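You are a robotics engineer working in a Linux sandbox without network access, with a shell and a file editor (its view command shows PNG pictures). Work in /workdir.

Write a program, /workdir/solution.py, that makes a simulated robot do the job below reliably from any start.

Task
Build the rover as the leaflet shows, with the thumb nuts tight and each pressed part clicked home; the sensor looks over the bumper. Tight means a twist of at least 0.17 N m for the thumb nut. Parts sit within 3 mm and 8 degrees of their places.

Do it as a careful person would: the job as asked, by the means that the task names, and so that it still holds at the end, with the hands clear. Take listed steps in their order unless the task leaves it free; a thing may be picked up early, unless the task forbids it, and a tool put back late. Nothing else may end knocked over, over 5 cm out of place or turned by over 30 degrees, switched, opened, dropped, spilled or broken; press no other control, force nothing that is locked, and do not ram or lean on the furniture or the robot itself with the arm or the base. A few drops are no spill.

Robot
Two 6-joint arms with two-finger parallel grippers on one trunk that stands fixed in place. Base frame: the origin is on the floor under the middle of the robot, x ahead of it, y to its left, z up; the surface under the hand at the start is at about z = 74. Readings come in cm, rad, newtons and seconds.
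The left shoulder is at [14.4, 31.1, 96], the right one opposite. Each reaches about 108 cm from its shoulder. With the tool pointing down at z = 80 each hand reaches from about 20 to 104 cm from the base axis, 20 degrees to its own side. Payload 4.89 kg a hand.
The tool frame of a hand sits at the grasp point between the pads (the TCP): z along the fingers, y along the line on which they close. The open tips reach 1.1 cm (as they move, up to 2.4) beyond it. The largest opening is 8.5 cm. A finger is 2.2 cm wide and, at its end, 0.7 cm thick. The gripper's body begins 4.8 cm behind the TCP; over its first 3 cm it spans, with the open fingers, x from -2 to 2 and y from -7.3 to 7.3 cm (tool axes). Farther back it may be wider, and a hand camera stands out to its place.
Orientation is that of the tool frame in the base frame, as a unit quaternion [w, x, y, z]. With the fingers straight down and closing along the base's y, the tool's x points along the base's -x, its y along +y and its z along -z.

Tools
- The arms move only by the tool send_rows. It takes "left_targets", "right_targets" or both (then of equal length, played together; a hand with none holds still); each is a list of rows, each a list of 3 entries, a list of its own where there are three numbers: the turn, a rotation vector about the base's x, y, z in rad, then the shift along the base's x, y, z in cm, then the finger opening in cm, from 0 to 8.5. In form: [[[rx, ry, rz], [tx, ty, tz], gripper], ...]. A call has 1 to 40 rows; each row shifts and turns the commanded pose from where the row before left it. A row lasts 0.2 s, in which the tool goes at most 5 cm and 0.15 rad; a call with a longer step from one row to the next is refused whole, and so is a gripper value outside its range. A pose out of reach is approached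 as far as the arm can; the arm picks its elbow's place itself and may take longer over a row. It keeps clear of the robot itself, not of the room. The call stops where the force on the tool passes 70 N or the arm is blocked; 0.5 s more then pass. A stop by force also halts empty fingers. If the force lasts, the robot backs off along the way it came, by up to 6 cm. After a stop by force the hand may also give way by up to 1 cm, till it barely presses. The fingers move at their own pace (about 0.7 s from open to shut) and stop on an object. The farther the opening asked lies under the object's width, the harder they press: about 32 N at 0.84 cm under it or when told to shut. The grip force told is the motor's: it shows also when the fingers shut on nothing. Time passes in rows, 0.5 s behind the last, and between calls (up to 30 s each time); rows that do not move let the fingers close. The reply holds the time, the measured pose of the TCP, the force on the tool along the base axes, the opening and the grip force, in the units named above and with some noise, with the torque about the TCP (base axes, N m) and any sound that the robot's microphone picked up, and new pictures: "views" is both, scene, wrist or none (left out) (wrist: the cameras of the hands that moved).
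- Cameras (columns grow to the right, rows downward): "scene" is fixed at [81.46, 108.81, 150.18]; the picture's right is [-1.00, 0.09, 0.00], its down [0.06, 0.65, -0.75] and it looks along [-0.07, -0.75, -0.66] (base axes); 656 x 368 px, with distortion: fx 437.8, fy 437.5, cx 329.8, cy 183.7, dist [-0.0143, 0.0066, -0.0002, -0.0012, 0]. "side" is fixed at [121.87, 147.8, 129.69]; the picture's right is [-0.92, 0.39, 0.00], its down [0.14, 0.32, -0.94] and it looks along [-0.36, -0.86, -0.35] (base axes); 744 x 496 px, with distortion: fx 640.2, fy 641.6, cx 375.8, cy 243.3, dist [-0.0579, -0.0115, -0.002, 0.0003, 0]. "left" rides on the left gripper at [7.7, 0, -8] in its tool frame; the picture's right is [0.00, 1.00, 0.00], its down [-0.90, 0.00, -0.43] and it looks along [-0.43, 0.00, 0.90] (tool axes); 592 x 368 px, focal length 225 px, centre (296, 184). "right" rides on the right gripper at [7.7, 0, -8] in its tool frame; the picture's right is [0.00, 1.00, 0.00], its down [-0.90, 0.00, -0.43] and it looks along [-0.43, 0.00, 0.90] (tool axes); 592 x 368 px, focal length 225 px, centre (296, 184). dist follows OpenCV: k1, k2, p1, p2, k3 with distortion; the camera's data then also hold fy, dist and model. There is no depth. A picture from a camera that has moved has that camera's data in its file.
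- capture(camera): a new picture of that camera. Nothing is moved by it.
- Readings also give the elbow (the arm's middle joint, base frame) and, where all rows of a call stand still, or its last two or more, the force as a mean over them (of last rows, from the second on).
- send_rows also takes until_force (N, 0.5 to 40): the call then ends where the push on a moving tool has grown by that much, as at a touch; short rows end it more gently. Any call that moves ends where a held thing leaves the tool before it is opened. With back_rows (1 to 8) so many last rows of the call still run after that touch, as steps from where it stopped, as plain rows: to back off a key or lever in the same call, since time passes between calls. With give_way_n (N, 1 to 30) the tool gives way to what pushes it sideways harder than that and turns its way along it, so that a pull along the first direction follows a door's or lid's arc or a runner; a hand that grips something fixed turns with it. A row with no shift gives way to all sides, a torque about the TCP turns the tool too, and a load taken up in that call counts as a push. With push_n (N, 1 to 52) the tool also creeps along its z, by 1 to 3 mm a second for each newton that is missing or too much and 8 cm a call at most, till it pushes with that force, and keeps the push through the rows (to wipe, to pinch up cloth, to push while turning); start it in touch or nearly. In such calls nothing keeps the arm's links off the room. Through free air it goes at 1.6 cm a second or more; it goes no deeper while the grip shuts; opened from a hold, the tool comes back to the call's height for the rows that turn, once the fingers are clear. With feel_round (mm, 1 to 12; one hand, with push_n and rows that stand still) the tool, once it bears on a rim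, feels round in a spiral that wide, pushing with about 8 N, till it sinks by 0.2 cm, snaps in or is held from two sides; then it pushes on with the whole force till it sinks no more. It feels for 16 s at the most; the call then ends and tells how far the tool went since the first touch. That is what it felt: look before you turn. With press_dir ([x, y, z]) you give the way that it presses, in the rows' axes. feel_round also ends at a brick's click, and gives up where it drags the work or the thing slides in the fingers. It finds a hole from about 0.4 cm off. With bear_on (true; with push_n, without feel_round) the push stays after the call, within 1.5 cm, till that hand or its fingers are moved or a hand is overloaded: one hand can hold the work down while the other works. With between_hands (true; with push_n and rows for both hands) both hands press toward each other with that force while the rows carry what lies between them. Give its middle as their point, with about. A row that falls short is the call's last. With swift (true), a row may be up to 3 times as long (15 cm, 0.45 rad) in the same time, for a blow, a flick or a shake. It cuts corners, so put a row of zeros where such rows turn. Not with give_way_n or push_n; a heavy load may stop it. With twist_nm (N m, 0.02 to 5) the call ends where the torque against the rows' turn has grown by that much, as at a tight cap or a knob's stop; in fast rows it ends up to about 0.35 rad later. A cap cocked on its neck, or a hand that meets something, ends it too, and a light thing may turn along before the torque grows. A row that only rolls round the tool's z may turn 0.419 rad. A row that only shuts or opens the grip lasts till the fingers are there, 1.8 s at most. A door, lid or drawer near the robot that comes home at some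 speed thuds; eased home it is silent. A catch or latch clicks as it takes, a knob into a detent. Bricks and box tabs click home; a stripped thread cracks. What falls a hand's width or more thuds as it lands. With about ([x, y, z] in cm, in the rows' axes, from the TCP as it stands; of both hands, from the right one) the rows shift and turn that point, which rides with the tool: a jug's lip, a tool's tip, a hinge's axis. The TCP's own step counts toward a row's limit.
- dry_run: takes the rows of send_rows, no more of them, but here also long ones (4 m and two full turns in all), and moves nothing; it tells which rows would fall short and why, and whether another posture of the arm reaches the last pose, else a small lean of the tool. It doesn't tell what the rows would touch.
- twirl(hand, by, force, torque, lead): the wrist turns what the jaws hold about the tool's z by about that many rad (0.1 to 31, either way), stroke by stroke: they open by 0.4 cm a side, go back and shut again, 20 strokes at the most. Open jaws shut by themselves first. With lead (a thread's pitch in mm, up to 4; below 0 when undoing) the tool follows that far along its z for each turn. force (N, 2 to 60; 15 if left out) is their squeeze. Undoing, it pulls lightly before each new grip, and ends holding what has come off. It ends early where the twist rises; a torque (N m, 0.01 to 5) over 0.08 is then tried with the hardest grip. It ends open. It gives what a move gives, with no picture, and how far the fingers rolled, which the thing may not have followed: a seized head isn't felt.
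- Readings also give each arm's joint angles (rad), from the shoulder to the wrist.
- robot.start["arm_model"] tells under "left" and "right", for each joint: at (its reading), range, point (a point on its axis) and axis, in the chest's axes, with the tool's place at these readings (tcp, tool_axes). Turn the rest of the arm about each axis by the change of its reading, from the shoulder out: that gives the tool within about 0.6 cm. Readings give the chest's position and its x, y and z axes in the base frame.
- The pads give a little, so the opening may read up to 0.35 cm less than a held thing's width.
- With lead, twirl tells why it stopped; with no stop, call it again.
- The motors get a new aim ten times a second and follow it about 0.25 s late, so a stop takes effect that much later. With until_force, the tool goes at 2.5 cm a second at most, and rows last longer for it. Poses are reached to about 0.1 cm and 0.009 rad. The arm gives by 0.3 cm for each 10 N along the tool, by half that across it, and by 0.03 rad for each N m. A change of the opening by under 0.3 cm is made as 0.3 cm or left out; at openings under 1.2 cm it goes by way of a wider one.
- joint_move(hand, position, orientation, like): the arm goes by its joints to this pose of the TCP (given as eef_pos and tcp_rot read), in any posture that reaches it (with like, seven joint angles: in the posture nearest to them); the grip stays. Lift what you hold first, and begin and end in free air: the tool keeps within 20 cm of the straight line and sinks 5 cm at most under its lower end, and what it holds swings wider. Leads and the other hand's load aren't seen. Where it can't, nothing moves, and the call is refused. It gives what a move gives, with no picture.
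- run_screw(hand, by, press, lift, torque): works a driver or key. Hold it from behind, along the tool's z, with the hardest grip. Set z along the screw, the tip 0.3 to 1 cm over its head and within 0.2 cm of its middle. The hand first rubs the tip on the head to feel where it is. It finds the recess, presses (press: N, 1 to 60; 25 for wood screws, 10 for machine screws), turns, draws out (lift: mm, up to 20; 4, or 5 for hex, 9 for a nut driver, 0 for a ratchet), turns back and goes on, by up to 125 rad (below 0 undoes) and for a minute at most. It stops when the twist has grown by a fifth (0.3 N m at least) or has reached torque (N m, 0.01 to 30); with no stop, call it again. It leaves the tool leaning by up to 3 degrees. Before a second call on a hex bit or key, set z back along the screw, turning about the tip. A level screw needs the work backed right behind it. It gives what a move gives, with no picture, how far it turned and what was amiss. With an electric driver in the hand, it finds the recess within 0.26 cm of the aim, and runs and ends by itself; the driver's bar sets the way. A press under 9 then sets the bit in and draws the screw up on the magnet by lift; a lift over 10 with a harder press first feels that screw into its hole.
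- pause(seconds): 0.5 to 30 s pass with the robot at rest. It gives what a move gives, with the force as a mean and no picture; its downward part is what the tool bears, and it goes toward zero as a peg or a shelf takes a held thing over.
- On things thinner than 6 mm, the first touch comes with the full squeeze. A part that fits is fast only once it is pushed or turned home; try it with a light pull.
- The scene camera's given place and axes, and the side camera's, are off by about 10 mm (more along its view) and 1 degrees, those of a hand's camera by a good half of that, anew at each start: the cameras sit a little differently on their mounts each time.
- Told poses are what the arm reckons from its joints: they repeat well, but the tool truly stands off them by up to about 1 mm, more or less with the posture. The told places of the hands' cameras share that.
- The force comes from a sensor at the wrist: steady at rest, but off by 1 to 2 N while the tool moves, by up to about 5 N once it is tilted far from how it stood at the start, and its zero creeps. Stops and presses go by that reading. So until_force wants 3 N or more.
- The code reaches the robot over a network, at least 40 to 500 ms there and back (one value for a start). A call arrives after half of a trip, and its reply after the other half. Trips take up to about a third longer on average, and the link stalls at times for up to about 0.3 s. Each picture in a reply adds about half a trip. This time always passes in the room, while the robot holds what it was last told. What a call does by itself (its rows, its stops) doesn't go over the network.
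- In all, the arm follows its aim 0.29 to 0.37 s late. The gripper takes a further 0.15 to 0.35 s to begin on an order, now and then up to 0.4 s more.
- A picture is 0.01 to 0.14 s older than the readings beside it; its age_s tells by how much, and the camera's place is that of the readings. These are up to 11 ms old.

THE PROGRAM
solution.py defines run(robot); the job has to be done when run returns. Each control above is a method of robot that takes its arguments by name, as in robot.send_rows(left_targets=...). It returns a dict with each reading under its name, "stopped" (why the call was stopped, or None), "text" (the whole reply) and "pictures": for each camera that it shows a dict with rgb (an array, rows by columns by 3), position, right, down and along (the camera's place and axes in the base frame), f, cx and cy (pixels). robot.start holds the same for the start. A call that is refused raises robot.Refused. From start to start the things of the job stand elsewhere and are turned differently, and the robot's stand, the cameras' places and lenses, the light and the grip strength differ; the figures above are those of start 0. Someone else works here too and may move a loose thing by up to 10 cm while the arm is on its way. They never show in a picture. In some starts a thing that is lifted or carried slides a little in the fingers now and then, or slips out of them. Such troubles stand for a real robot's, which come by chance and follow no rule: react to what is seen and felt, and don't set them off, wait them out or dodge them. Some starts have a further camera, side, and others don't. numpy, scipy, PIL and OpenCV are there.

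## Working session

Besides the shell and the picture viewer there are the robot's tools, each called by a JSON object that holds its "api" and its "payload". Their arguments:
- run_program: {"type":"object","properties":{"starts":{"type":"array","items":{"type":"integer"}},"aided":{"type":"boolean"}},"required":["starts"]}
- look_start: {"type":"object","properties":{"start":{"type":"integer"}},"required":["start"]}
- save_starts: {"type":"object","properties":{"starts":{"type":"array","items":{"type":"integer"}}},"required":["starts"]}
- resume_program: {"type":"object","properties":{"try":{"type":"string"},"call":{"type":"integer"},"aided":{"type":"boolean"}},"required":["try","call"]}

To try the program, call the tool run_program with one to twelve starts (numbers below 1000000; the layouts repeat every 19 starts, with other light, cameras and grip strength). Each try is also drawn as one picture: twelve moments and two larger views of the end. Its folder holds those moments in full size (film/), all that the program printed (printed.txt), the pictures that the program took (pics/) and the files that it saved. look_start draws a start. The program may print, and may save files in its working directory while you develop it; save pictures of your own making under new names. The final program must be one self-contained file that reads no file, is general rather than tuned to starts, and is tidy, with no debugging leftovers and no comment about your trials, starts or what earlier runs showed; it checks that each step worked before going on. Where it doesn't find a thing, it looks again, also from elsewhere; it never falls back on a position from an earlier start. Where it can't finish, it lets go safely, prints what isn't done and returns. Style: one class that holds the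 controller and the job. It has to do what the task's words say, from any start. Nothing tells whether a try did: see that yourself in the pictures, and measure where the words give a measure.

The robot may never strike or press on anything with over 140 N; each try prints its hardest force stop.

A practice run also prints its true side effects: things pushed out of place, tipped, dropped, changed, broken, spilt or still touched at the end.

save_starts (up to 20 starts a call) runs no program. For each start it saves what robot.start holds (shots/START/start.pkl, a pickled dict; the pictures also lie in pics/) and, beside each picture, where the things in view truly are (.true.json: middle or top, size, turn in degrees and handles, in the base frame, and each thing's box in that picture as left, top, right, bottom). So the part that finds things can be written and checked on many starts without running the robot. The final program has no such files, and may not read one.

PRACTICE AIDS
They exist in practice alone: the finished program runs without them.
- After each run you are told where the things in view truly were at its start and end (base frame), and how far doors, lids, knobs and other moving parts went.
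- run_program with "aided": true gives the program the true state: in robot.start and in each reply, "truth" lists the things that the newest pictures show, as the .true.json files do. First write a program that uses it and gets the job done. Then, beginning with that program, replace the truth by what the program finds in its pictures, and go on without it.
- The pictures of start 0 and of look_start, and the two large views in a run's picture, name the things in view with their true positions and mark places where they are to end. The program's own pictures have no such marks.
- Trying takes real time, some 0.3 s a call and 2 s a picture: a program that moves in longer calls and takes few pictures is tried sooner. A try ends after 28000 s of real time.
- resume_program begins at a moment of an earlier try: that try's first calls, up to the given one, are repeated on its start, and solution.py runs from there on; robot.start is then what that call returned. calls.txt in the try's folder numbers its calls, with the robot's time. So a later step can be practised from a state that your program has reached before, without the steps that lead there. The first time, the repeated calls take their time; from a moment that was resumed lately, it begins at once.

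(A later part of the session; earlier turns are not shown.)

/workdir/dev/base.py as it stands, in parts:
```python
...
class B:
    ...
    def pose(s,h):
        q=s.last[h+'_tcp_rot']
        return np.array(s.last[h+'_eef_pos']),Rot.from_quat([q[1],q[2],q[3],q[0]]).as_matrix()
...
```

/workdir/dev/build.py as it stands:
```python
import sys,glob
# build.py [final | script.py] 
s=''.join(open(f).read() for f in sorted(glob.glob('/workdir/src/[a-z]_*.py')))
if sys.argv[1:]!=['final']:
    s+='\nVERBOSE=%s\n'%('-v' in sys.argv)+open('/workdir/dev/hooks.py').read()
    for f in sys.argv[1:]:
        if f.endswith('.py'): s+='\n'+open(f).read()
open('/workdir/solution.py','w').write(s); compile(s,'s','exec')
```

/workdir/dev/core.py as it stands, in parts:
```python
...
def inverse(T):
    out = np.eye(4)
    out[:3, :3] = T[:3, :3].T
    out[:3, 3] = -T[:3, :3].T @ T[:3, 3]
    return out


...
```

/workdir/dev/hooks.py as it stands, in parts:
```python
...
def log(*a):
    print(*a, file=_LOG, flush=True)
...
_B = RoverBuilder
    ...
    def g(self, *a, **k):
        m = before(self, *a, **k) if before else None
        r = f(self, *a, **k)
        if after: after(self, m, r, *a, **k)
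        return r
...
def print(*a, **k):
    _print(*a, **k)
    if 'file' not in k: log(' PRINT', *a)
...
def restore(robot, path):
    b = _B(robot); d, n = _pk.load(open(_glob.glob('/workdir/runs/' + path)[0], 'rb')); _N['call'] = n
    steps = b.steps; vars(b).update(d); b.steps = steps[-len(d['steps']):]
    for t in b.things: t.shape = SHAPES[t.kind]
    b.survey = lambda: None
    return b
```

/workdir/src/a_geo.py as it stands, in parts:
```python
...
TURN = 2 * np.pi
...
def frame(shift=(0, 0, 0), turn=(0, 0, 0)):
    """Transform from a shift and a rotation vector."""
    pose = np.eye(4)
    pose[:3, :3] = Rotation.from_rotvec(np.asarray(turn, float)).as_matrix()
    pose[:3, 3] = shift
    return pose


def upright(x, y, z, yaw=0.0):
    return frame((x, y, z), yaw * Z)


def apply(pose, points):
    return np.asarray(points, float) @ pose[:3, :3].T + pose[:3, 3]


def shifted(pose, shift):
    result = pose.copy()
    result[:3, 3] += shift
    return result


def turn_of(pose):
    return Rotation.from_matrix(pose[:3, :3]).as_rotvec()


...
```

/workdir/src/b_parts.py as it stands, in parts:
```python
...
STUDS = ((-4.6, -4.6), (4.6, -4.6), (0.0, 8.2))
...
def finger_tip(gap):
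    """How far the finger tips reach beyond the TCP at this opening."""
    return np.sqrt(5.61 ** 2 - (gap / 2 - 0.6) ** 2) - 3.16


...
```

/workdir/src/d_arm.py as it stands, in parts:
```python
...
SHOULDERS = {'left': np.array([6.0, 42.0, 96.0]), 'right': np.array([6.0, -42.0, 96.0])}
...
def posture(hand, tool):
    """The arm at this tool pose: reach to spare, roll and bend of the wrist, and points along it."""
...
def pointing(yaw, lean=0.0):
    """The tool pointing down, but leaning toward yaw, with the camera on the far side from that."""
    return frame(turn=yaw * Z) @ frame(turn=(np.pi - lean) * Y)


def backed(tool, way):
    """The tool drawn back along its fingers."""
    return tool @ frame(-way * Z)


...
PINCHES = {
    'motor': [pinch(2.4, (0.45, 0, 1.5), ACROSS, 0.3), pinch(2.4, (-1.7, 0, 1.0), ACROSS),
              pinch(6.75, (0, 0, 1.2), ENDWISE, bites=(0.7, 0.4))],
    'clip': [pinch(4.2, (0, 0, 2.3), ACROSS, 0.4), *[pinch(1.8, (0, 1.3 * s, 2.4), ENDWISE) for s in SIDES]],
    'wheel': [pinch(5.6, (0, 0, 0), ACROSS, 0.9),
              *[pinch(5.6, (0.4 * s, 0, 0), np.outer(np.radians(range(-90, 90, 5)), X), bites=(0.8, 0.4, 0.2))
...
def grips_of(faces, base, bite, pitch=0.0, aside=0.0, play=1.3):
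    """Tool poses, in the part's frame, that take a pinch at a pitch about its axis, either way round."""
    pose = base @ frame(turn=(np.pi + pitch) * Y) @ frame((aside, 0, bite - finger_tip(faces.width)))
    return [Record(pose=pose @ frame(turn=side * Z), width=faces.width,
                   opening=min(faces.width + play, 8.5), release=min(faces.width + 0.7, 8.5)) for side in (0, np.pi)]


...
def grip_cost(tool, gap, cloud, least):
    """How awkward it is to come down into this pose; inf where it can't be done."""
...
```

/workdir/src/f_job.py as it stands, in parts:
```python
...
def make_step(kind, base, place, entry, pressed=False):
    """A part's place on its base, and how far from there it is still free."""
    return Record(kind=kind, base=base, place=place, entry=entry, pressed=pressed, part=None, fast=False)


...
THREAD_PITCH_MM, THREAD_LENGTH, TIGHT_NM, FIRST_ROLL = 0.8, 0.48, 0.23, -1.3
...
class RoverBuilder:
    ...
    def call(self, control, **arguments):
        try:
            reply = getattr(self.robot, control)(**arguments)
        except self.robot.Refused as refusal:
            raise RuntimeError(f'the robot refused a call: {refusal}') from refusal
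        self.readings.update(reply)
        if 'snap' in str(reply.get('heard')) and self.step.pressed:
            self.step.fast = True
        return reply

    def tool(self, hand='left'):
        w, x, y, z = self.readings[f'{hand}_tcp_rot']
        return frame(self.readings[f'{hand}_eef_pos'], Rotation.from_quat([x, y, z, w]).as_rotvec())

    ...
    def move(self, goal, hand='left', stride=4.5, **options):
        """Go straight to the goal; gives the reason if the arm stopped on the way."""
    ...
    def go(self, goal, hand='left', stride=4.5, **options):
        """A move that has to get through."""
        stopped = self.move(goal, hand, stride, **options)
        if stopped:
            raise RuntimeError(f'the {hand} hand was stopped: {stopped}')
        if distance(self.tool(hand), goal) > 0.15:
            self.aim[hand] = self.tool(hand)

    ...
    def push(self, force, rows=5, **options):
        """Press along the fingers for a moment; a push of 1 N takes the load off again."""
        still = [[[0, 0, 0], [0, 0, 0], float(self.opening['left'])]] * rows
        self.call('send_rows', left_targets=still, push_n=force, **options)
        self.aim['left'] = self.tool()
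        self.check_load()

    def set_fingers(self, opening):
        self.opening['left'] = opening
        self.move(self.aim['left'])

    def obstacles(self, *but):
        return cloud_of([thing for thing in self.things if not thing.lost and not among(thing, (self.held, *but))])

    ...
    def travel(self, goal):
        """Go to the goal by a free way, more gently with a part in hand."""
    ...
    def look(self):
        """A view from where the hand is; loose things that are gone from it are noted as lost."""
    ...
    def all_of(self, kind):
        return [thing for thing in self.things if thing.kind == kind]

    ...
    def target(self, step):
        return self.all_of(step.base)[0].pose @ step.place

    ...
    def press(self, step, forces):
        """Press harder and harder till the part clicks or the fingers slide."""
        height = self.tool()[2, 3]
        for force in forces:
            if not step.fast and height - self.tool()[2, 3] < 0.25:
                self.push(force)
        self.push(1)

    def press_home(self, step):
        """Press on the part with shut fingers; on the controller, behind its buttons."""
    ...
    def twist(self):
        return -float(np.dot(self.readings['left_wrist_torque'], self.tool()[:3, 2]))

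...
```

```bash
cd /workdir && cat > /tmp/pop.py <<'E'
def run(robot):
    b = restore(robot, '033_start214/state_02_clip.pkl')
    b.aim['left'] = b.tool(); b.opening['left'] = 3.0
    step = b.step = b.steps[0]
    loose = [p for p in b.all_of('clip')]
    step.part = min(loose, key=lambda part: np.linalg.norm(part.pose[:3, 3] - SHOULDERS['left']))
    step.part.pose = b.target(step)
    print({k: v for k, v in robot.start.items() if k in ('heard', 'text')})
    def show():
        b.look()
        print([(t['name'], t['centre'], t.get('foot_top_z'), t.get('tilt')) for t in b.readings['truth'] if 'clip' in t['name']])
    b.set_fingers(4.9); b.go(backed(b.tool(), 4.5), stride=1.5); show()
    b.press_home(step); print('fast', step.fast); show()
E
python3 dev/build.py /tmp/pop.py
```

```text
(no output)
```

{"api": "resume_program", "payload": {"try": "033_start214", "call": 79, "aided": true}}

```text
start 214: the program ran to its end; ended at 167 s after 12 calls; force stops 0; side effects: none; picture: runs/034_start214/film.png
truly, at the start (base frame, cm): rover chassis middle [81.8, 32.7, 77.4], turned -139.0 degrees; gear motor middle [95.1, 27.9, 75.2], turned 35.0 degrees; gear motor middle [99.1, 36.5, 75.2], turned 58.0 degrees; rover battery middle [102.2, 58.8, 75.1], turned -111.0 degrees; spacer middle [63.5, 35.4, 75.8], turned -122.0 degrees; spacer middle [56.9, 27.8, 75.8], turned -103.0 degrees; spacer middle [60.3, 30.5, 75.8], turned -151.0 degrees; rover deck middle [70.6, 16.8, 76.3], turned -124.0 degrees; motor clip middle [92.7, 39.3, 75.5], turned -142.0 degrees; rover wheel middle [112.6, 56.3, 77.6], turned -38.0 degrees; motor clip middle [86.6, 43.3, 75.5], turned -99.0 degrees; rover wheel middle [108.8, 52.1, 77.6],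 turned -38.0 degrees; bumper middle [86.4, 53.0, 75.1], turned -121.0 degrees; thumb nut middle [52.9, 18.5, 74.6], turned -131.0 degrees; thumb nut middle [49.1, 14.7, 74.6], turned -140.0 degrees; thumb nut middle [41.9, 14.1, 74.6], turned -133.0 degrees
truly, at the end (base frame, cm): rover chassis middle [81.8, 32.7, 77.4], turned -139.0 degrees; gear motor middle [84.6, 35.5, 76.8], turned 41.0 degrees; gear motor middle [78.5, 30.3, 76.8], turned 40.0 degrees; rover battery middle [102.2, 58.8, 75.1], turned -111.0 degrees; spacer middle [63.5, 35.4, 75.8], turned -122.0 degrees; spacer middle [56.9, 27.8, 75.8], turned -103.0 degrees; spacer middle [60.3, 30.5, 75.8], turned -151.0 degrees; rover deck middle [70.6, 16.8, 76.3], turned -124.0 degrees; motor clip middle [92.7, 39.3, 75.5], turned -142.0 degrees; rover wheel middle [112.6, 56.3, 77.6], turned -38.0 degrees; motor clip middle [85.0, 35.8, 77.0], turned -140.0 degrees; rover wheel middle [108.8, 52.1, 77.6], turned -38.0 degrees; bumper middle [86.4, 53.0, 75.1], turned -121.0 degrees; thumb nut middle [52.9, 18.5, 74.6], turned -131.0 degrees; thumb nut middle [49.1, 14.7, 74.6], turned -140.0 degrees; thumb nut middle [41.9, 14.1, 74.6], turned -133.0 degrees
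{'text': "t: 150.3\nleft_eef_pos: [84.92, 35.64, 79.59]\nleft_tcp_rot: [0.002, -0.344, 0.939, 0.002]\nleft_contact_force: [0.8, -0.4, 0.5]\nleft_mean force: [-0.07, -0.29, 3.98]\nleft_wrist_torque: [0.04, 0.11, 0.01]\nleft_finger_gap: 4.19\nleft_grip_force: 31.2\nleft_joint angles: [-0.087, 0.906, 0.0, 1.155, 2.065, 1.578, 0.614]\nleft_elbow: [39.4, 44.19, 122.19]\nright_eef_pos: [42.0, -40.02, 108.0]\nright_tcp_rot: [0.0, 0.001, 1.0, -0.001]\nright_contact_force: [0.5, 0.2, -0.6]\nright_mean force: [0.47, 0.12, -0.53]\nright_wrist_torque: [-0.07, 0.08, 0.0]\nright_finger_gap: 8.53\nright_grip_force: 0.0\nright_joint angles: [-0.325, -0.377, 0.0, 2.032, 1.656, 1.571, -0.323]\nright_elbow: [-8.6, -36.3, 135.49]\nleft joints allow a turn about the tool's z of: [3.665, -2.443]\nchest position: [-0.0, -0.01, 96.01]\nchest axes: [[1.0, 0.0, 0.0], [0.0, 1.0, 0.0], [0.0, 0.0, 1.0]]\nheard: pop", 'heard': 'pop'}
[('motor clip', [92.7, 39.3, 75.5], [74.0, 77.0], 0), ('motor clip', [85.0, 35.8, 77.1], [75.6, 78.6], 0)]
fast True
[('motor clip', [92.7, 39.3, 75.5], [74.0, 77.0], 0), ('motor clip', [85.0, 35.8, 77.0], [75.5, 78.5], 0)]
```

```bash
cd /workdir && python3 - <<'E'
p='src/f_job.py'; s=open(p).read()
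old="""        if 'snap' in str(reply.get('heard')) and self.step.pressed:
            self.step.fast = True
        return reply
"""
new="""        # A pressed part snaps as it goes home, and pops if it comes out again.
        for sound in str(reply.get('heard')).split(', '):
            if sound in ('snap', 'pop') and self.step.pressed:
                self.step.fast = sound == 'snap'
        return reply
"""
assert old in s; s=s.replace(old,new)
old='''        """Press harder and harder till the part clicks or the fingers slide."""
        height = self.tool()[2, 3]
        for force in forces:
            if not step.fast and height - self.tool()[2, 3] < 0.25:
                self.push(force)
        self.push(1)
'''
new='''        """Press harder and harder till the part clicks or the fingers slide, and ease off without pulling."""
        height = self.tool()[2, 3]
        for force in forces:
            if not step.fast and height - self.tool()[2, 3] < 0.25:
                self.push(force)
        self.push(7)
        self.push(1, rows=3)
'''
assert old in s; s=s.replace(old,new)
open(p,'w').write(s)
E
cat > /tmp/probe.py <<'E'
_co = _B.carry_out
def _probe(self, step):
    _co(self, step)
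    n = 19 - len(self.steps)
    try:
        if n in (1, 7, 10):
            step.fast = False; step.pressed = True
            dy = 1.5 if n == 7 else 0
            top = apply(self.target(step), [0.4 * (n == 1), 0, step.part.shape.corners[-1, 2]])
            cloud = self.obstacles(step.part)
            tool = min((shifted(pointing(yaw), top + finger_tip(0) * Z) for yaw in np.arange(12) * TURN / 12), key=lambda tool: grip_cost(tool, 0, cloud, 0.1))
            if n != 10:
                self.travel(shifted(tool, 3 * Z)); self.set_fingers(0)
                self.move(shifted(tool, -0.5 * Z), stride=0.25, until_force=5)
                z0 = self.tool()[2, 3]; self.push(20); self.push(36); z1 = self.tool()[2, 3]; self.push(7); self.push(1, rows=3)
                log(f' PROBE {step.kind} clicked {step.fast} sank {z0 - z1:.2f}')
                self.go(shifted(tool, 3 * Z), stride=1.5)
            step.pressed = False
        if n == 14:
            for x, y in STUDS:
                st = make_step('nut', 'chassis', upright(x, y, 5.5), 1.45)
                faces, nut = PINCHES['nut'][0], self.target(st)
                grip = min((g for base in faces.frames for g in grips_of(faces, base, faces.seating)), key=lambda g: abs(posture('left', nut @ g.pose).roll - FIRST_ROLL))
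                tool = shifted(nut @ grip.pose, 0.1 * Z); self.opening['left'] = grip.opening
                self.travel(shifted(tool, 2 * Z)); self.go(tool, stride=0.4)
                t0 = self.twist(); self.set_fingers(0); self.push(5, rows=3); tw = [self.twist() - t0]; R0 = self.tool(); an = [0]
                while len(tw) < 12 and tw[-1] < 0.22:
                    self.move(self.aim['left'] @ frame(turn=0.04 * Z)); tw.append(self.twist() - t0); an.append(turn_of(inverse(R0) @ self.tool())[2])
                log(f' PROBE nut twists {np.array(tw)} angles {np.array(an)}')
                self.push(1, rows=2); self.set_fingers(grip.opening); self.go(backed(self.tool(), 4.5), stride=1.5)
    except RuntimeError as e:
        log(' PROBE failed', e)
_B.carry_out = _probe
E
python3 dev/build.py /tmp/probe.py
```

```text
(no output)
```

{"api": "run_program", "payload": {"starts": [224,225,226,227,228,229,230,231,232,233,234,235]}}

```text
start 224: the program ran to its end; ended at 1371 s after 549 calls; force stops 0; side effects: none; picture: runs/035_start224/film.png
truly, at the start (base frame, cm): rover chassis middle [82.7, 27.9, 77.4], turned -118.0 degrees; gear motor middle [90.4, 39.7, 75.2], turned 47.0 degrees; gear motor middle [101.6, 23.8, 75.2], turned 69.0 degrees; rover battery middle [101.1, 58.4, 75.1], turned -138.0 degrees; spacer middle [64.3, 35.3, 75.8], turned -138.0 degrees; spacer middle [55.7, 28.2, 75.8], turned -117.0 degrees; spacer middle [60.5, 32.3, 75.8], turned -151.0 degrees; rover deck middle [66.2, 15.7, 76.3], turned -131.0 degrees; motor clip middle [93.1, 48.2, 75.5], turned -134.0 degrees; rover wheel middle [108.7, 54.0, 77.6], turned -51.0 degrees; motor clip middle [98.7, 45.2, 75.5], turned -137.0 degrees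; rover wheel middle [104.1, 50.7, 77.6], turned -51.0 degrees; bumper middle [84.7, 53.3, 75.1], turned -121.0 degrees; thumb nut middle [52.0, 16.8, 74.6], turned -136.0 degrees; thumb nut middle [46.1, 17.7, 74.6], turned -119.0 degrees; thumb nut middle [40.0, 7.9, 74.6], turned -167.0 degrees
truly, at the end (base frame, cm): rover chassis middle [82.7, 28.3, 77.4], turned -120.0 degrees; gear motor middle [84.5, 31.9, 76.8], turned 60.0 degrees; gear motor middle [80.5, 25.0, 76.8], turned 63.0 degrees; rover battery middle [86.5, 26.2, 76.5], turned 59.0 degrees; spacer middle [89.5, 24.4, 77.2], turned -173.0 degrees; spacer middle [80.7, 34.8, 77.2], turned -147.0 degrees; spacer middle [76.1, 26.8, 77.2], turned 179.0 degrees; rover deck middle [83.9, 27.6, 79.8], turned -120.0 degrees; motor clip middle [84.7, 32.4, 77.0], turned -120.0 degrees; rover wheel middle [86.0, 34.6, 76.8], turned -29.0 degrees; motor clip middle [80.2, 24.5, 77.0], turned -120.0 degrees; rover wheel middle [78.9, 22.3, 76.8], turned -30.0 degrees; bumper middle [75.9, 32.2, 76.6], turned -120.0 degrees; thumb nut middle [89.5, 24.4, 80.0], turned -128.0 degrees; thumb nut middle [80.7, 34.7, 80.0], turned -138.0 degrees; thumb nut middle [76.1, 26.7, 80.0], turned -160.0 degrees
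The rover is built.

start 225: the program ran to its end; ended at 1547 s after 647 calls; force stops 0; side effects: none; picture: runs/035_start225/film.png
truly, at the start (base frame, cm): rover chassis middle [85.6, 29.7, 77.4], turned -121.0 degrees; gear motor middle [96.6, 42.9, 75.2], turned 57.0 degrees; gear motor middle [102.0, 35.5, 75.2], turned 48.0 degrees; rover battery middle [100.3, 59.8, 75.1], turned -99.0 degrees; spacer middle [65.0, 28.3, 75.8], turned -126.0 degrees; spacer middle [66.2, 36.2, 75.8], turned -148.0 degrees; spacer middle [55.7, 27.3, 75.8], turned -159.0 degrees; rover deck middle [70.7, 17.8, 76.3], turned -131.0 degrees; motor clip middle [95.4, 49.8, 75.5], turned -132.0 degrees; rover wheel middle [111.2, 56.1, 77.6], turned -19.0 degrees; motor clip middle [88.1, 43.3, 75.5], turned -158.0 degrees; rover wheel middle [109.0, 50.9, 77.6], turned -19.0 degrees; bumper middle [88.5, 55.6, 75.1], turned -136.0 degrees; thumb nut middle [50.1, 20.1, 74.6], turned -150.0 degrees; thumb nut middle [46.0, 15.2, 74.6], turned -118.0 degrees; thumb nut middle [42.7, 9.8, 74.6], turned -142.0 degrees
truly, at the end (base frame, cm): rover chassis middle [86.5, 30.9, 77.4], turned -131.0 degrees; gear motor middle [88.8, 34.1, 76.8], turned 49.0 degrees; gear motor middle [83.6, 28.1, 76.8], turned 52.0 degrees; rover battery middle [89.8, 27.9, 76.5], turned -131.0 degrees; spacer middle [92.4, 25.7, 77.2], turned -155.0 degrees; spacer middle [79.7, 30.6, 77.2], turned 165.0 degrees; spacer middle [85.7, 37.5, 77.2], turned 166.0 degrees; rover deck middle [87.5, 30.0, 79.8], turned -131.0 degrees; motor clip middle [83.3, 27.7, 77.0], turned -131.0 degrees; rover wheel middle [90.9, 36.5, 76.8], turned -41.0 degrees; motor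 clip middle [89.1, 34.5, 77.0], turned -131.0 degrees; rover wheel middle [81.6, 25.7, 76.8], turned 139.0 degrees; bumper middle [80.5, 36.0, 76.6], turned -131.0 degrees; thumb nut middle [92.4, 25.7, 80.0], turned -155.0 degrees; thumb nut middle [85.7, 37.6, 80.0], turned -16.0 degrees; thumb nut middle [79.7, 30.6, 80.0], turned -133.0 degrees
Setback: the nut slipped out of the fingers.
Setback: the fingers missed the nut.
The rover is built.

start 226: the program ran to its end; ended at 1504 s after 567 calls; force stops 0; side effects: none; picture: runs/035_start226/film.png
truly, at the start (base frame, cm): rover chassis middle [86.6, 28.3, 77.4], turned -168.0 degrees; gear motor middle [98.7, 45.3, 75.2], turned 41.0 degrees; gear motor middle [102.3, 40.6, 75.2], turned 20.0 degrees; rover battery middle [97.7, 56.3, 75.1], turned -152.0 degrees; spacer middle [69.0, 32.4, 75.8], turned -139.0 degrees; spacer middle [63.0, 31.6, 75.8], turned -105.0 degrees; spacer middle [54.2, 24.1, 75.8], turned -135.0 degrees; rover deck middle [69.1, 19.8, 76.3], turned -137.0 degrees; motor clip middle [91.9, 53.0, 75.5], turned -136.0 degrees; rover wheel middle [112.9, 54.5, 77.6], turned -66.0 degrees; motor clip middle [81.1, 45.1, 75.5], turned -125.0 degrees; rover wheel middle [107.7, 52.5, 77.6], turned -66.0 degrees; bumper middle [84.5, 54.2, 75.1], turned -150.0 degrees; thumb nut middle [50.5, 19.8, 74.6], turned -152.0 degrees; thumb nut middle [45.3, 16.1, 74.6], turned -137.0 degrees; thumb nut middle [41.7, 6.1, 74.6], turned -154.0 degrees
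truly, at the end (base frame, cm): rover chassis middle [86.9, 28.6, 77.4], turned -169.0 degrees; gear motor middle [90.8, 29.7, 76.8], turned 11.0 degrees; gear motor middle [82.8, 28.2, 76.8], turned 11.0 degrees; rover battery middle [87.8, 24.3, 76.5], turned 11.0 degrees; spacer middle [88.4, 20.9, 77.2], turned 106.0 degrees; spacer middle [81.4, 32.5, 77.2], turned 178.0 degrees; spacer middle [90.5, 34.4, 77.2], turned 144.0 degrees; rover deck middle [87.2, 27.2, 79.8], turned -169.0 degrees; motor clip middle [82.4, 28.0, 77.0], turned -169.0 degrees; rover wheel middle [93.8, 30.3, 76.8], turned -78.0 degrees; motor clip middle [91.2, 29.8, 77.0], turned -169.0 degrees; rover wheel middle [79.8, 27.6, 76.8], turned -78.0 degrees; bumper middle [85.3, 36.3, 76.6], turned -169.0 degrees; thumb nut middle [81.4, 32.5, 80.0], turned -165.0 degrees; thumb nut middle [90.4, 34.3, 80.0], turned -133.0 degrees; thumb nut middle [88.4, 20.9, 80.0], turned -152.0 degrees
The rover is built.

start 227: the program ran to its end; ended at 1571 s after 648 calls; force stops 0; side effects: none; picture: runs/035_start227/film.png
truly, at the start (base frame, cm): rover chassis middle [81.9, 25.9, 77.4], turned -123.0 degrees; gear motor middle [94.6, 42.3, 75.2], turned 45.0 degrees; gear motor middle [101.8, 40.2, 75.2], turned 62.0 degrees; rover battery middle [98.9, 58.6, 75.1], turned -132.0 degrees; spacer middle [62.7, 34.9, 75.8], turned -109.0 degrees; spacer middle [60.7, 29.5, 75.8], turned -99.0 degrees; spacer middle [52.1, 24.5, 75.8], turned -147.0 degrees; rover deck middle [68.7, 17.8, 76.3], turned -135.0 degrees; motor clip middle [86.6, 40.2, 75.5], turned -150.0 degrees; rover wheel middle [107.6, 54.4, 77.6], turned -44.0 degrees; motor clip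 middle [92.6, 33.3, 75.5], turned -160.0 degrees; rover wheel middle [103.5, 50.6, 77.6], turned -44.0 degrees; bumper middle [94.1, 61.4, 75.1], turned -144.0 degrees; thumb nut middle [58.8, 14.9, 74.6], turned -158.0 degrees; thumb nut middle [50.9, 20.1, 74.6], turned -141.0 degrees; thumb nut middle [44.4, 14.2, 74.6], turned -157.0 degrees
truly, at the end (base frame, cm): rover chassis middle [81.6, 26.0, 77.4], turned -123.0 degrees; gear motor middle [83.5, 29.6, 76.8], turned 54.0 degrees; gear motor middle [79.2, 22.9, 76.8], turned 61.0 degrees; rover battery middle [85.2, 23.7, 76.5], turned -123.0 degrees; spacer middle [88.2, 21.8, 77.2], turned -153.0 degrees; spacer middle [74.9, 24.9, 77.2], turned -133.0 degrees; spacer middle [79.9, 32.6, 77.2], turned -170.0 degrees; rover deck middle [82.7, 25.2, 79.8], turned -123.0 degrees; motor clip middle [83.7, 30.0, 77.0], turned -123.0 degrees; rover wheel middle [85.2, 32.2, 76.8], turned -33.0 degrees; motor clip middle [78.9, 22.4, 77.0], turned -123.0 degrees; rover wheel middle [77.5, 20.3, 76.8], turned -33.0 degrees; bumper middle [75.0, 30.3, 76.6], turned -123.0 degrees; thumb nut middle [88.2, 21.8, 80.0], turned 142.0 degrees; thumb nut middle [74.9, 24.8, 80.0], turned -163.0 degrees; thumb nut middle [79.9, 32.6, 80.0], turned -160.0 degrees
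Setback: the motor slipped out of the fingers.
Setback: the bumper slipped out of the fingers.
Setback: the deck slipped out of the fingers.
Setback: the deck slipped out of the fingers.
The rover is built.

start 228: the program ran to its end; ended at 1422 s after 612 calls; force stops 0; side effects: none; picture: runs/035_start228/film.png
truly, at the start (base frame, cm): rover chassis middle [82.7, 34.1, 77.4], turned -110.0 degrees; gear motor middle [94.0, 44.2, 75.2], turned 45.0 degrees; gear motor middle [100.0, 42.1, 75.2], turned 25.0 degrees; rover battery middle [105.6, 60.3, 75.1], turned -142.0 degrees; spacer middle [70.2, 27.2, 75.8], turned -119.0 degrees; spacer middle [63.1, 30.2, 75.8], turned -102.0 degrees; spacer middle [65.8, 19.4, 75.8], turned -105.0 degrees; rover deck middle [73.5, 9.7, 76.3], turned -152.0 degrees; motor clip middle [93.7, 54.7, 75.5], turned -135.0 degrees; rover wheel middle [112.0, 52.5, 77.6], turned -57.0 degrees; motor clip middle [88.6, 49.9, 75.5], turned -134.0 degrees; rover wheel middle [107.2, 49.8, 77.6], turned -57.0 degrees; bumper middle [84.8, 55.6, 75.1], turned -143.0 degrees; thumb nut middle [50.5, 19.6, 74.6], turned -167.0 degrees; thumb nut middle [52.9, 10.6, 74.6], turned -155.0 degrees; thumb nut middle [44.8, 14.6, 74.6], turned -106.0 degrees
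truly, at the end (base frame, cm): rover chassis middle [82.9, 34.3, 77.4], turned -112.0 degrees; gear motor middle [84.1, 38.1, 76.8], turned 65.0 degrees; gear motor middle [81.1, 30.7, 76.8], turned 71.0 degrees; rover battery middle [87.0, 32.7, 76.5], turned 68.0 degrees; spacer middle [90.1, 31.4, 77.2], turned -135.0 degrees; spacer middle [80.0, 40.4, 77.2], turned -133.0 degrees; spacer middle [76.5, 31.9, 77.2], turned -121.0 degrees; rover deck middle [84.1, 33.8, 79.8], turned -112.0 degrees; motor clip middle [80.9, 30.2, 77.0], turned -112.0 degrees; rover wheel middle [85.3, 41.0, 76.8], turned -22.0 degrees; motor clip middle [84.2, 38.6, 77.0], turned -112.0 degrees; rover wheel middle [79.9, 27.8, 76.8], turned -22.0 degrees; bumper middle [75.6, 37.2, 76.6], turned -112.0 degrees; thumb nut middle [76.6, 31.8, 80.0], turned 157.0 degrees; thumb nut middle [90.2, 31.3, 80.0], turned -175.0 degrees; thumb nut middle [80.0, 40.4, 80.0], turned -96.0 degrees
Setback: the battery slipped out of the fingers.
Setback: the nut slipped out of the fingers.
The rover is built.

start 229: the program ran to its end; ended at 1325 s after 542 calls; force stops 0; side effects: none; picture: runs/035_start229/film.png
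truly, at the start (base frame, cm): rover chassis middle [83.5, 30.6, 77.4], turned -142.0 degrees; gear motor middle [99.6, 31.8, 75.2], turned 65.0 degrees; gear motor middle [94.9, 40.3, 75.2], turned 62.0 degrees; rover battery middle [104.1, 59.9, 75.1], turned -164.0 degrees; spacer middle [66.9, 27.5, 75.8], turned -97.0 degrees; spacer middle [60.0, 24.6, 75.8], turned -165.0 degrees; spacer middle [58.0, 30.4, 75.8], turned -137.0 degrees; rover deck middle [71.6, 14.5, 76.3], turned -142.0 degrees; motor clip middle [92.9, 48.4, 75.5], turned -131.0 degrees; rover wheel middle [111.6, 51.8, 77.6], turned -49.0 degrees; motor clip middle [84.5, 48.3, 75.5], turned -109.0 degrees; rover wheel middle [107.2, 48.3, 77.6], turned -49.0 degrees; bumper middle [92.8, 59.8, 75.1], turned -116.0 degrees; thumb nut middle [57.4, 17.1, 74.6], turned -144.0 degrees; thumb nut middle [49.3, 14.4, 74.6], turned -144.0 degrees; thumb nut middle [43.2, 2.4, 74.6], turned -153.0 degrees
truly, at the end (base frame, cm): rover chassis middle [83.0, 30.7, 77.4], turned -143.0 degrees; gear motor middle [79.6, 28.5, 76.8], turned -143.0 degrees; gear motor middle [86.0, 33.4, 76.8], turned -143.0 degrees; rover battery middle [85.7, 27.3, 76.5], turned 38.0 degrees; spacer middle [87.8, 24.5, 77.2], turned -144.0 degrees; spacer middle [76.3, 31.8, 77.2], turned 144.0 degrees; spacer middle [83.6, 37.4, 77.2], turned 164.0 degrees; rover deck middle [83.8, 29.6, 79.8], turned -143.0 degrees; motor clip middle [79.2, 28.2, 77.0], turned -143.0 degrees; rover wheel middle [88.5, 35.3, 76.8], turned -52.0 degrees; motor clip middle [86.4, 33.7, 77.0], turned -143.0 degrees; rover wheel middle [77.2, 26.6, 76.8], turned -52.0 degrees; bumper middle [78.2, 36.9, 76.6], turned -143.0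 degrees; thumb nut middle [87.8, 24.5, 80.0], turned -165.0 degrees; thumb nut middle [83.6, 37.4, 80.0], turned -154.0 degrees; thumb nut middle [76.3, 31.8, 80.0], turned -145.0 degrees
The rover is built.

start 230: the program ran to its end; ended at 1322 s after 523 calls; force stops 0; side effects: none; picture: runs/035_start230/film.png
truly, at the start (base frame, cm): rover chassis middle [85.0, 31.7, 77.4], turned -155.0 degrees; gear motor middle [95.2, 41.5, 75.2], turned 41.0 degrees; gear motor middle [107.5, 32.4, 75.2], turned 35.0 degrees; rover battery middle [99.5, 59.4, 75.1], turned -142.0 degrees; spacer middle [69.3, 37.7, 75.8], turned -135.0 degrees; spacer middle [66.9, 27.3, 75.8], turned -134.0 degrees; spacer middle [62.8, 31.8, 75.8], turned -118.0 degrees; rover deck middle [74.5, 14.5, 76.3], turned -105.0 degrees; motor clip middle [95.3, 51.2, 75.5], turned -111.0 degrees; rover wheel middle [111.1, 55.1, 77.6], turned -28.0 degrees; motor clip middle [77.0, 44.4, 75.5], turned -132.0 degrees; rover wheel middle [108.2, 50.3, 77.6], turned -28.0 degrees; bumper middle [81.0, 52.2, 75.1], turned -131.0 degrees; thumb nut middle [58.6, 19.2, 74.6], turned -146.0 degrees; thumb nut middle [46.8, 16.3, 74.6], turned -131.0 degrees; thumb nut middle [46.3, 10.6, 74.6], turned -147.0 degrees
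truly, at the end (base frame, cm): rover chassis middle [84.9, 31.9, 77.4], turned -155.0 degrees; gear motor middle [88.5, 33.9, 76.8], turned 22.0 degrees; gear motor middle [81.2, 30.5, 76.8], turned 28.0 degrees; rover battery middle [86.7, 27.9, 76.5], turned 25.0 degrees; spacer middle [88.2, 24.8, 77.2], turned 153.0 degrees; spacer middle [78.7, 34.5, 77.2], turned 169.0 degrees; spacer middle [87.0, 38.3, 77.2], turned 166.0 degrees; rover deck middle [85.6, 30.7, 79.8], turned -156.0 degrees; motor clip middle [80.7, 30.3, 77.0], turned -155.0 degrees; rover wheel middle [91.3, 35.2, 76.8], turned -65.0 degrees; motor clip middle [88.9, 34.1, 77.0], turned -155.0 degrees; rover wheel middle [78.3, 29.2, 76.8], turned 115.0 degrees; bumper middle [81.7, 39.0, 76.6], turned -156.0 degrees; thumb nut middle [88.2, 24.7, 80.0], turned 178.0 degrees; thumb nut middle [87.1, 38.3, 80.0], turned -125.0 degrees; thumb nut middle [78.7, 34.5, 80.0], turned -162.0 degrees
The rover is built.

start 231: the program ran to its end; ended at 1416 s after 535 calls; force stops 0; side effects: none; picture: runs/035_start231/film.png
truly, at the start (base frame, cm): rover chassis middle [81.5, 32.4, 77.4], turned -145.0 degrees; gear motor middle [95.4, 43.5, 75.2], turned 63.0 degrees; gear motor middle [105.0, 38.9, 75.2], turned 45.0 degrees; rover battery middle [99.1, 56.3, 75.1], turned -139.0 degrees; spacer middle [64.9, 35.4, 75.8], turned -103.0 degrees; spacer middle [58.1, 27.6, 75.8], turned -113.0 degrees; spacer middle [53.0, 24.7, 75.8], turned -131.0 degrees; rover deck middle [70.2, 19.7, 76.3], turned -155.0 degrees; motor clip middle [87.7, 40.5, 75.5], turned -136.0 degrees; rover wheel middle [113.0, 53.5, 77.6], turned -62.0 degrees; motor clip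 middle [96.1, 35.2, 75.5], turned -154.0 degrees; rover wheel middle [107.9, 51.2, 77.6], turned -62.0 degrees; bumper middle [89.6, 58.7, 75.1], turned -148.0 degrees; thumb nut middle [50.7, 18.8, 74.6], turned -149.0 degrees; thumb nut middle [47.2, 14.3, 74.6], turned -129.0 degrees; thumb nut middle [45.7, 8.7, 74.6], turned -127.0 degrees
truly, at the end (base frame, cm): rover chassis middle [81.6, 32.3, 77.4], turned -145.0 degrees; gear motor middle [84.8, 34.8, 76.8], turned 34.0 degrees; gear motor middle [78.1, 30.2, 76.8], turned 38.0 degrees; rover battery middle [84.2, 28.7, 76.5], turned 34.0 degrees; spacer middle [86.1, 25.8, 77.2], turned -169.0 degrees; spacer middle [75.1, 33.7, 77.2], turned -173.0 degrees; spacer middle [82.6, 38.9, 77.2], turned 177.0 degrees; rover deck middle [82.4, 31.1, 79.8], turned -146.0 degrees; motor clip middle [85.1, 35.1, 77.0], turned -146.0 degrees; rover wheel middle [87.3, 36.6, 76.8], turned -55.0 degrees; motor clip middle [77.7, 30.0, 77.0], turned -145.0 degrees; rover wheel middle [75.6, 28.5, 76.8], turned -55.0 degrees; bumper middle [77.2, 38.7, 76.6], turned -145.0 degrees; thumb nut middle [75.0, 33.7, 80.0], turned -158.0 degrees; thumb nut middle [82.6, 39.0, 80.0], turned -130.0 degrees; thumb nut middle [86.1, 25.8, 80.0], turned -130.0 degrees
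The rover is built.

start 232: the program ran to its end; ended at 1446 s after 524 calls; force stops 0; side effects: none; picture: runs/035_start232/film.png
truly, at the start (base frame, cm): rover chassis middle [82.9, 27.6, 77.4], turned -162.0 degrees; gear motor middle [95.4, 44.0, 75.2], turned 68.0 degrees; gear motor middle [105.4, 35.7, 75.2], turned 16.0 degrees; rover battery middle [98.2, 57.4, 75.1], turned -143.0 degrees; spacer middle [71.1, 39.3, 75.8], turned -144.0 degrees; spacer middle [63.8, 32.0, 75.8], turned -128.0 degrees; spacer middle [66.1, 26.7, 75.8], turned -142.0 degrees; rover deck middle [69.2, 11.9, 76.3], turned -135.0 degrees; motor clip middle [95.8, 35.6, 75.5], turned -133.0 degrees; rover wheel middle [110.6, 52.3, 77.6], turned -69.0 degrees; motor clip middle [84.5, 47.0, 75.5], turned -123.0 degrees; rover wheel middle [105.3, 50.6, 77.6], turned -69.0 degrees; bumper middle [88.1, 57.4, 75.1], turned -151.0 degrees; thumb nut middle [58.7, 21.7, 74.6], turned -130.0 degrees; thumb nut middle [50.2, 20.6, 74.6], turned -137.0 degrees; thumb nut middle [45.2, 13.7, 74.6], turned -124.0 degrees
truly, at the end (base frame, cm): rover chassis middle [82.3, 27.4, 77.4], turned -164.0 degrees; gear motor middle [86.1, 28.9, 76.8], turned 16.0 degrees; gear motor middle [78.4, 26.6, 76.8], turned 16.0 degrees; rover battery middle [83.5, 23.3, 76.5], turned 16.0 degrees; spacer middle [84.5, 20.0, 77.2], turned 128.0 degrees; spacer middle [85.3, 33.5, 77.2], turned 163.0 degrees; spacer middle [76.5, 30.9, 77.2], turned 146.0 degrees; rover deck middle [82.6, 26.1, 79.8], turned -164.0 degrees; motor clip middle [77.8, 26.5, 77.0], turned -164.0 degrees; rover wheel middle [89.0, 29.7, 76.8], turned -73.0 degrees; motor clip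 middle [86.5, 29.0, 77.0], turned -163.0 degrees; rover wheel middle [75.4, 25.8, 76.8], turned -73.0 degrees; bumper middle [80.1, 35.0, 76.6], turned -164.0 degrees; thumb nut middle [84.5, 19.9, 80.0], turned 169.0 degrees; thumb nut middle [76.5, 30.9, 80.0], turned -157.0 degrees; thumb nut middle [85.3, 33.5, 80.0], turned -123.0 degrees
The rover is built.

start 233: the program ran to its end; ended at 1340 s after 533 calls; force stops 0; side effects: none; picture: runs/035_start233/film.png
truly, at the start (base frame, cm): rover chassis middle [81.8, 32.7, 77.4], turned -139.0 degrees; gear motor middle [95.1, 27.9, 75.2], turned 35.0 degrees; gear motor middle [99.1, 36.5, 75.2], turned 58.0 degrees; rover battery middle [102.2, 58.8, 75.1], turned -111.0 degrees; spacer middle [63.5, 35.4, 75.8], turned -122.0 degrees; spacer middle [56.9, 27.8, 75.8], turned -103.0 degrees; spacer middle [60.3, 30.5, 75.8], turned -151.0 degrees; rover deck middle [70.6, 16.8, 76.3], turned -124.0 degrees; motor clip middle [92.7, 39.3, 75.5], turned -142.0 degrees; rover wheel middle [112.6, 56.3, 77.6], turned -38.0 degrees; motor clip middle [86.6, 43.3, 75.5], turned -99.0 degrees; rover wheel middle [108.8, 52.1, 77.6], turned -38.0 degrees; bumper middle [86.4, 53.0, 75.1], turned -121.0 degrees; thumb nut middle [52.9, 18.5, 74.6], turned -131.0 degrees; thumb nut middle [49.1, 14.7, 74.6], turned -140.0 degrees; thumb nut middle [41.9, 14.1, 74.6], turned -133.0 degrees
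truly, at the end (base frame, cm): rover chassis middle [81.5, 32.4, 77.4], turned -141.0 degrees; gear motor middle [84.5, 35.2, 76.8], turned 36.0 degrees; gear motor middle [78.2, 30.2, 76.8], turned 43.0 degrees; rover battery middle [84.3, 29.1, 76.5], turned -141.0 degrees; spacer middle [86.4, 26.4, 77.2], turned 176.0 degrees; spacer middle [82.0, 39.2, 77.2], turned -161.0 degrees; spacer middle [74.8, 33.4, 77.2], turned 162.0 degrees; rover deck middle [82.4, 31.5, 79.8], turned -141.0 degrees; motor clip middle [77.8, 29.9, 77.0], turned -141.0 degrees; rover wheel middle [86.9, 37.2, 76.8], turned -51.0 degrees; motor clip middle [84.8, 35.6, 77.0], turned -141.0 degrees; rover wheel middle [75.8, 28.2, 76.8], turned 129.0 degrees; bumper middle [76.6, 38.5, 76.6], turned -141.0 degrees; thumb nut middle [86.5, 26.4, 80.0], turned -138.0 degrees; thumb nut middle [74.8, 33.3, 80.0], turned -148.0 degrees; thumb nut middle [82.0, 39.2, 80.0], turned -129.0 degrees
The rover is built.

start 234: the program ran to its end; ended at 1845 s after 723 calls; force stops 0; side effects: none; picture: runs/035_start234/film.png
truly, at the start (base frame, cm): rover chassis middle [83.0, 30.6, 77.4], turned -158.0 degrees; gear motor middle [92.3, 42.7, 75.2], turned 48.0 degrees; gear motor middle [102.0, 34.4, 75.2], turned 71.0 degrees; rover battery middle [102.9, 62.3, 75.1], turned -144.0 degrees; spacer middle [65.1, 22.5, 75.8], turned -126.0 degrees; spacer middle [57.1, 28.7, 75.8], turned -121.0 degrees; spacer middle [67.8, 25.4, 75.8], turned -165.0 degrees; rover deck middle [75.8, 7.2, 76.3], turned -158.0 degrees; motor clip middle [97.5, 46.2, 75.5], turned -135.0 degrees; rover wheel middle [110.6, 52.9, 77.6], turned -64.0 degrees; motor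 clip middle [86.3, 49.3, 75.5], turned -161.0 degrees; rover wheel middle [105.4, 50.8, 77.6], turned -64.0 degrees; bumper middle [89.4, 59.7, 75.1], turned -130.0 degrees; thumb nut middle [52.6, 18.8, 74.6], turned -129.0 degrees; thumb nut middle [60.1, 20.6, 74.6], turned -131.0 degrees; thumb nut middle [41.7, 9.3, 74.6], turned -105.0 degrees
truly, at the end (base frame, cm): rover chassis middle [82.3, 30.4, 77.4], turned -157.0 degrees; gear motor middle [85.9, 32.2, 76.8], turned 23.0 degrees; gear motor middle [78.5, 29.1, 76.8], turned 26.0 degrees; rover battery middle [84.0, 26.3, 76.5], turned 23.0 degrees; spacer middle [76.1, 33.2, 77.2], turned 152.0 degrees; spacer middle [84.6, 36.7, 77.2], turned 170.0 degrees; spacer middle [85.3, 23.2, 77.2], turned 135.0 degrees; rover deck middle [82.8, 29.1, 79.8], turned -158.0 degrees; motor clip middle [78.0, 28.9, 77.0], turned -158.0 degrees; rover wheel middle [88.8, 33.4, 76.8], turned -67.0 degrees; motor clip middle [86.3, 32.4, 77.0], turned -157.0 degrees; rover wheel middle [75.6, 27.9, 76.8], turned -67.0 degrees; bumper middle [79.3, 37.6, 76.6], turned -157.0 degrees; thumb nut middle [76.2, 33.2, 80.0], turned -126.0 degrees; thumb nut middle [85.3, 23.1, 80.0], turned -4.0 degrees; thumb nut middle [84.6, 36.7, 80.0], turned -100.0 degrees
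Setback: the motor slipped out of the fingers.
Setback: the motor slipped out of the fingers.
Setback: the nut slipped out of the fingers.
The rover is built.

start 235: the program ran to its end; ended at 1396 s after 534 calls; force stops 0; side effects: none; picture: runs/035_start235/film.png
truly, at the start (base frame, cm): rover chassis middle [80.8, 26.9, 77.4], turned -123.0 degrees; gear motor middle [96.7, 44.7, 75.2], turned 24.0 degrees; gear motor middle [100.0, 34.1, 75.2], turned 16.0 degrees; rover battery middle [96.1, 57.1, 75.1], turned -128.0 degrees; spacer middle [69.9, 39.0, 75.8], turned -129.0 degrees; spacer middle [63.2, 35.0, 75.8], turned -148.0 degrees; spacer middle [58.5, 28.4, 75.8], turned -133.0 degrees; rover deck middle [67.9, 14.7, 76.3], turned -143.0 degrees; motor clip middle [83.2, 46.9, 75.5], turned -128.0 degrees; rover wheel middle [110.7, 56.5, 77.6], turned -28.0 degrees; motor clip middle [75.0, 44.8, 75.5], turned -147.0 degrees; rover wheel middle [107.8, 51.7, 77.6], turned -28.0 degrees; bumper middle [88.9, 58.0, 75.1], turned -141.0 degrees; thumb nut middle [51.4, 20.2, 74.6], turned -107.0 degrees; thumb nut middle [47.6, 13.8, 74.6], turned -130.0 degrees; thumb nut middle [47.6, -0.7, 74.6], turned -101.0 degrees
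truly, at the end (base frame, cm): rover chassis middle [80.5, 26.6, 77.4], turned -125.0 degrees; gear motor middle [82.5, 30.1, 76.8], turned 55.0 degrees; gear motor middle [77.9, 23.6, 76.8], turned 59.0 degrees; rover battery middle [84.0, 24.1, 76.5], turned -125.0 degrees; spacer middle [86.8, 22.1, 77.2], turned -173.0 degrees; spacer middle [73.7, 25.7, 77.2], turned 168.0 degrees; spacer middle [79.0, 33.2, 77.2], turned -165.0 degrees; rover deck middle [81.5, 25.9, 79.8], turned -125.0 degrees; motor clip middle [77.6, 23.1, 77.0], turned -125.0 degrees; rover wheel middle [84.3, 32.7, 76.8], turned -35.0 degrees; motor clip middle [82.8, 30.5, 77.0], turned -125.0 degrees; rover wheel middle [76.1, 21.0, 76.8], turned 145.0 degrees; bumper middle [74.0, 31.1, 76.6], turned -125.0 degrees; thumb nut middle [73.8, 25.7, 80.0], turned -125.0 degrees; thumb nut middle [79.0, 33.2, 80.0], turned -136.0 degrees; thumb nut middle [86.9, 22.1, 80.0], turned -96.0 degrees
The rover is built.
```

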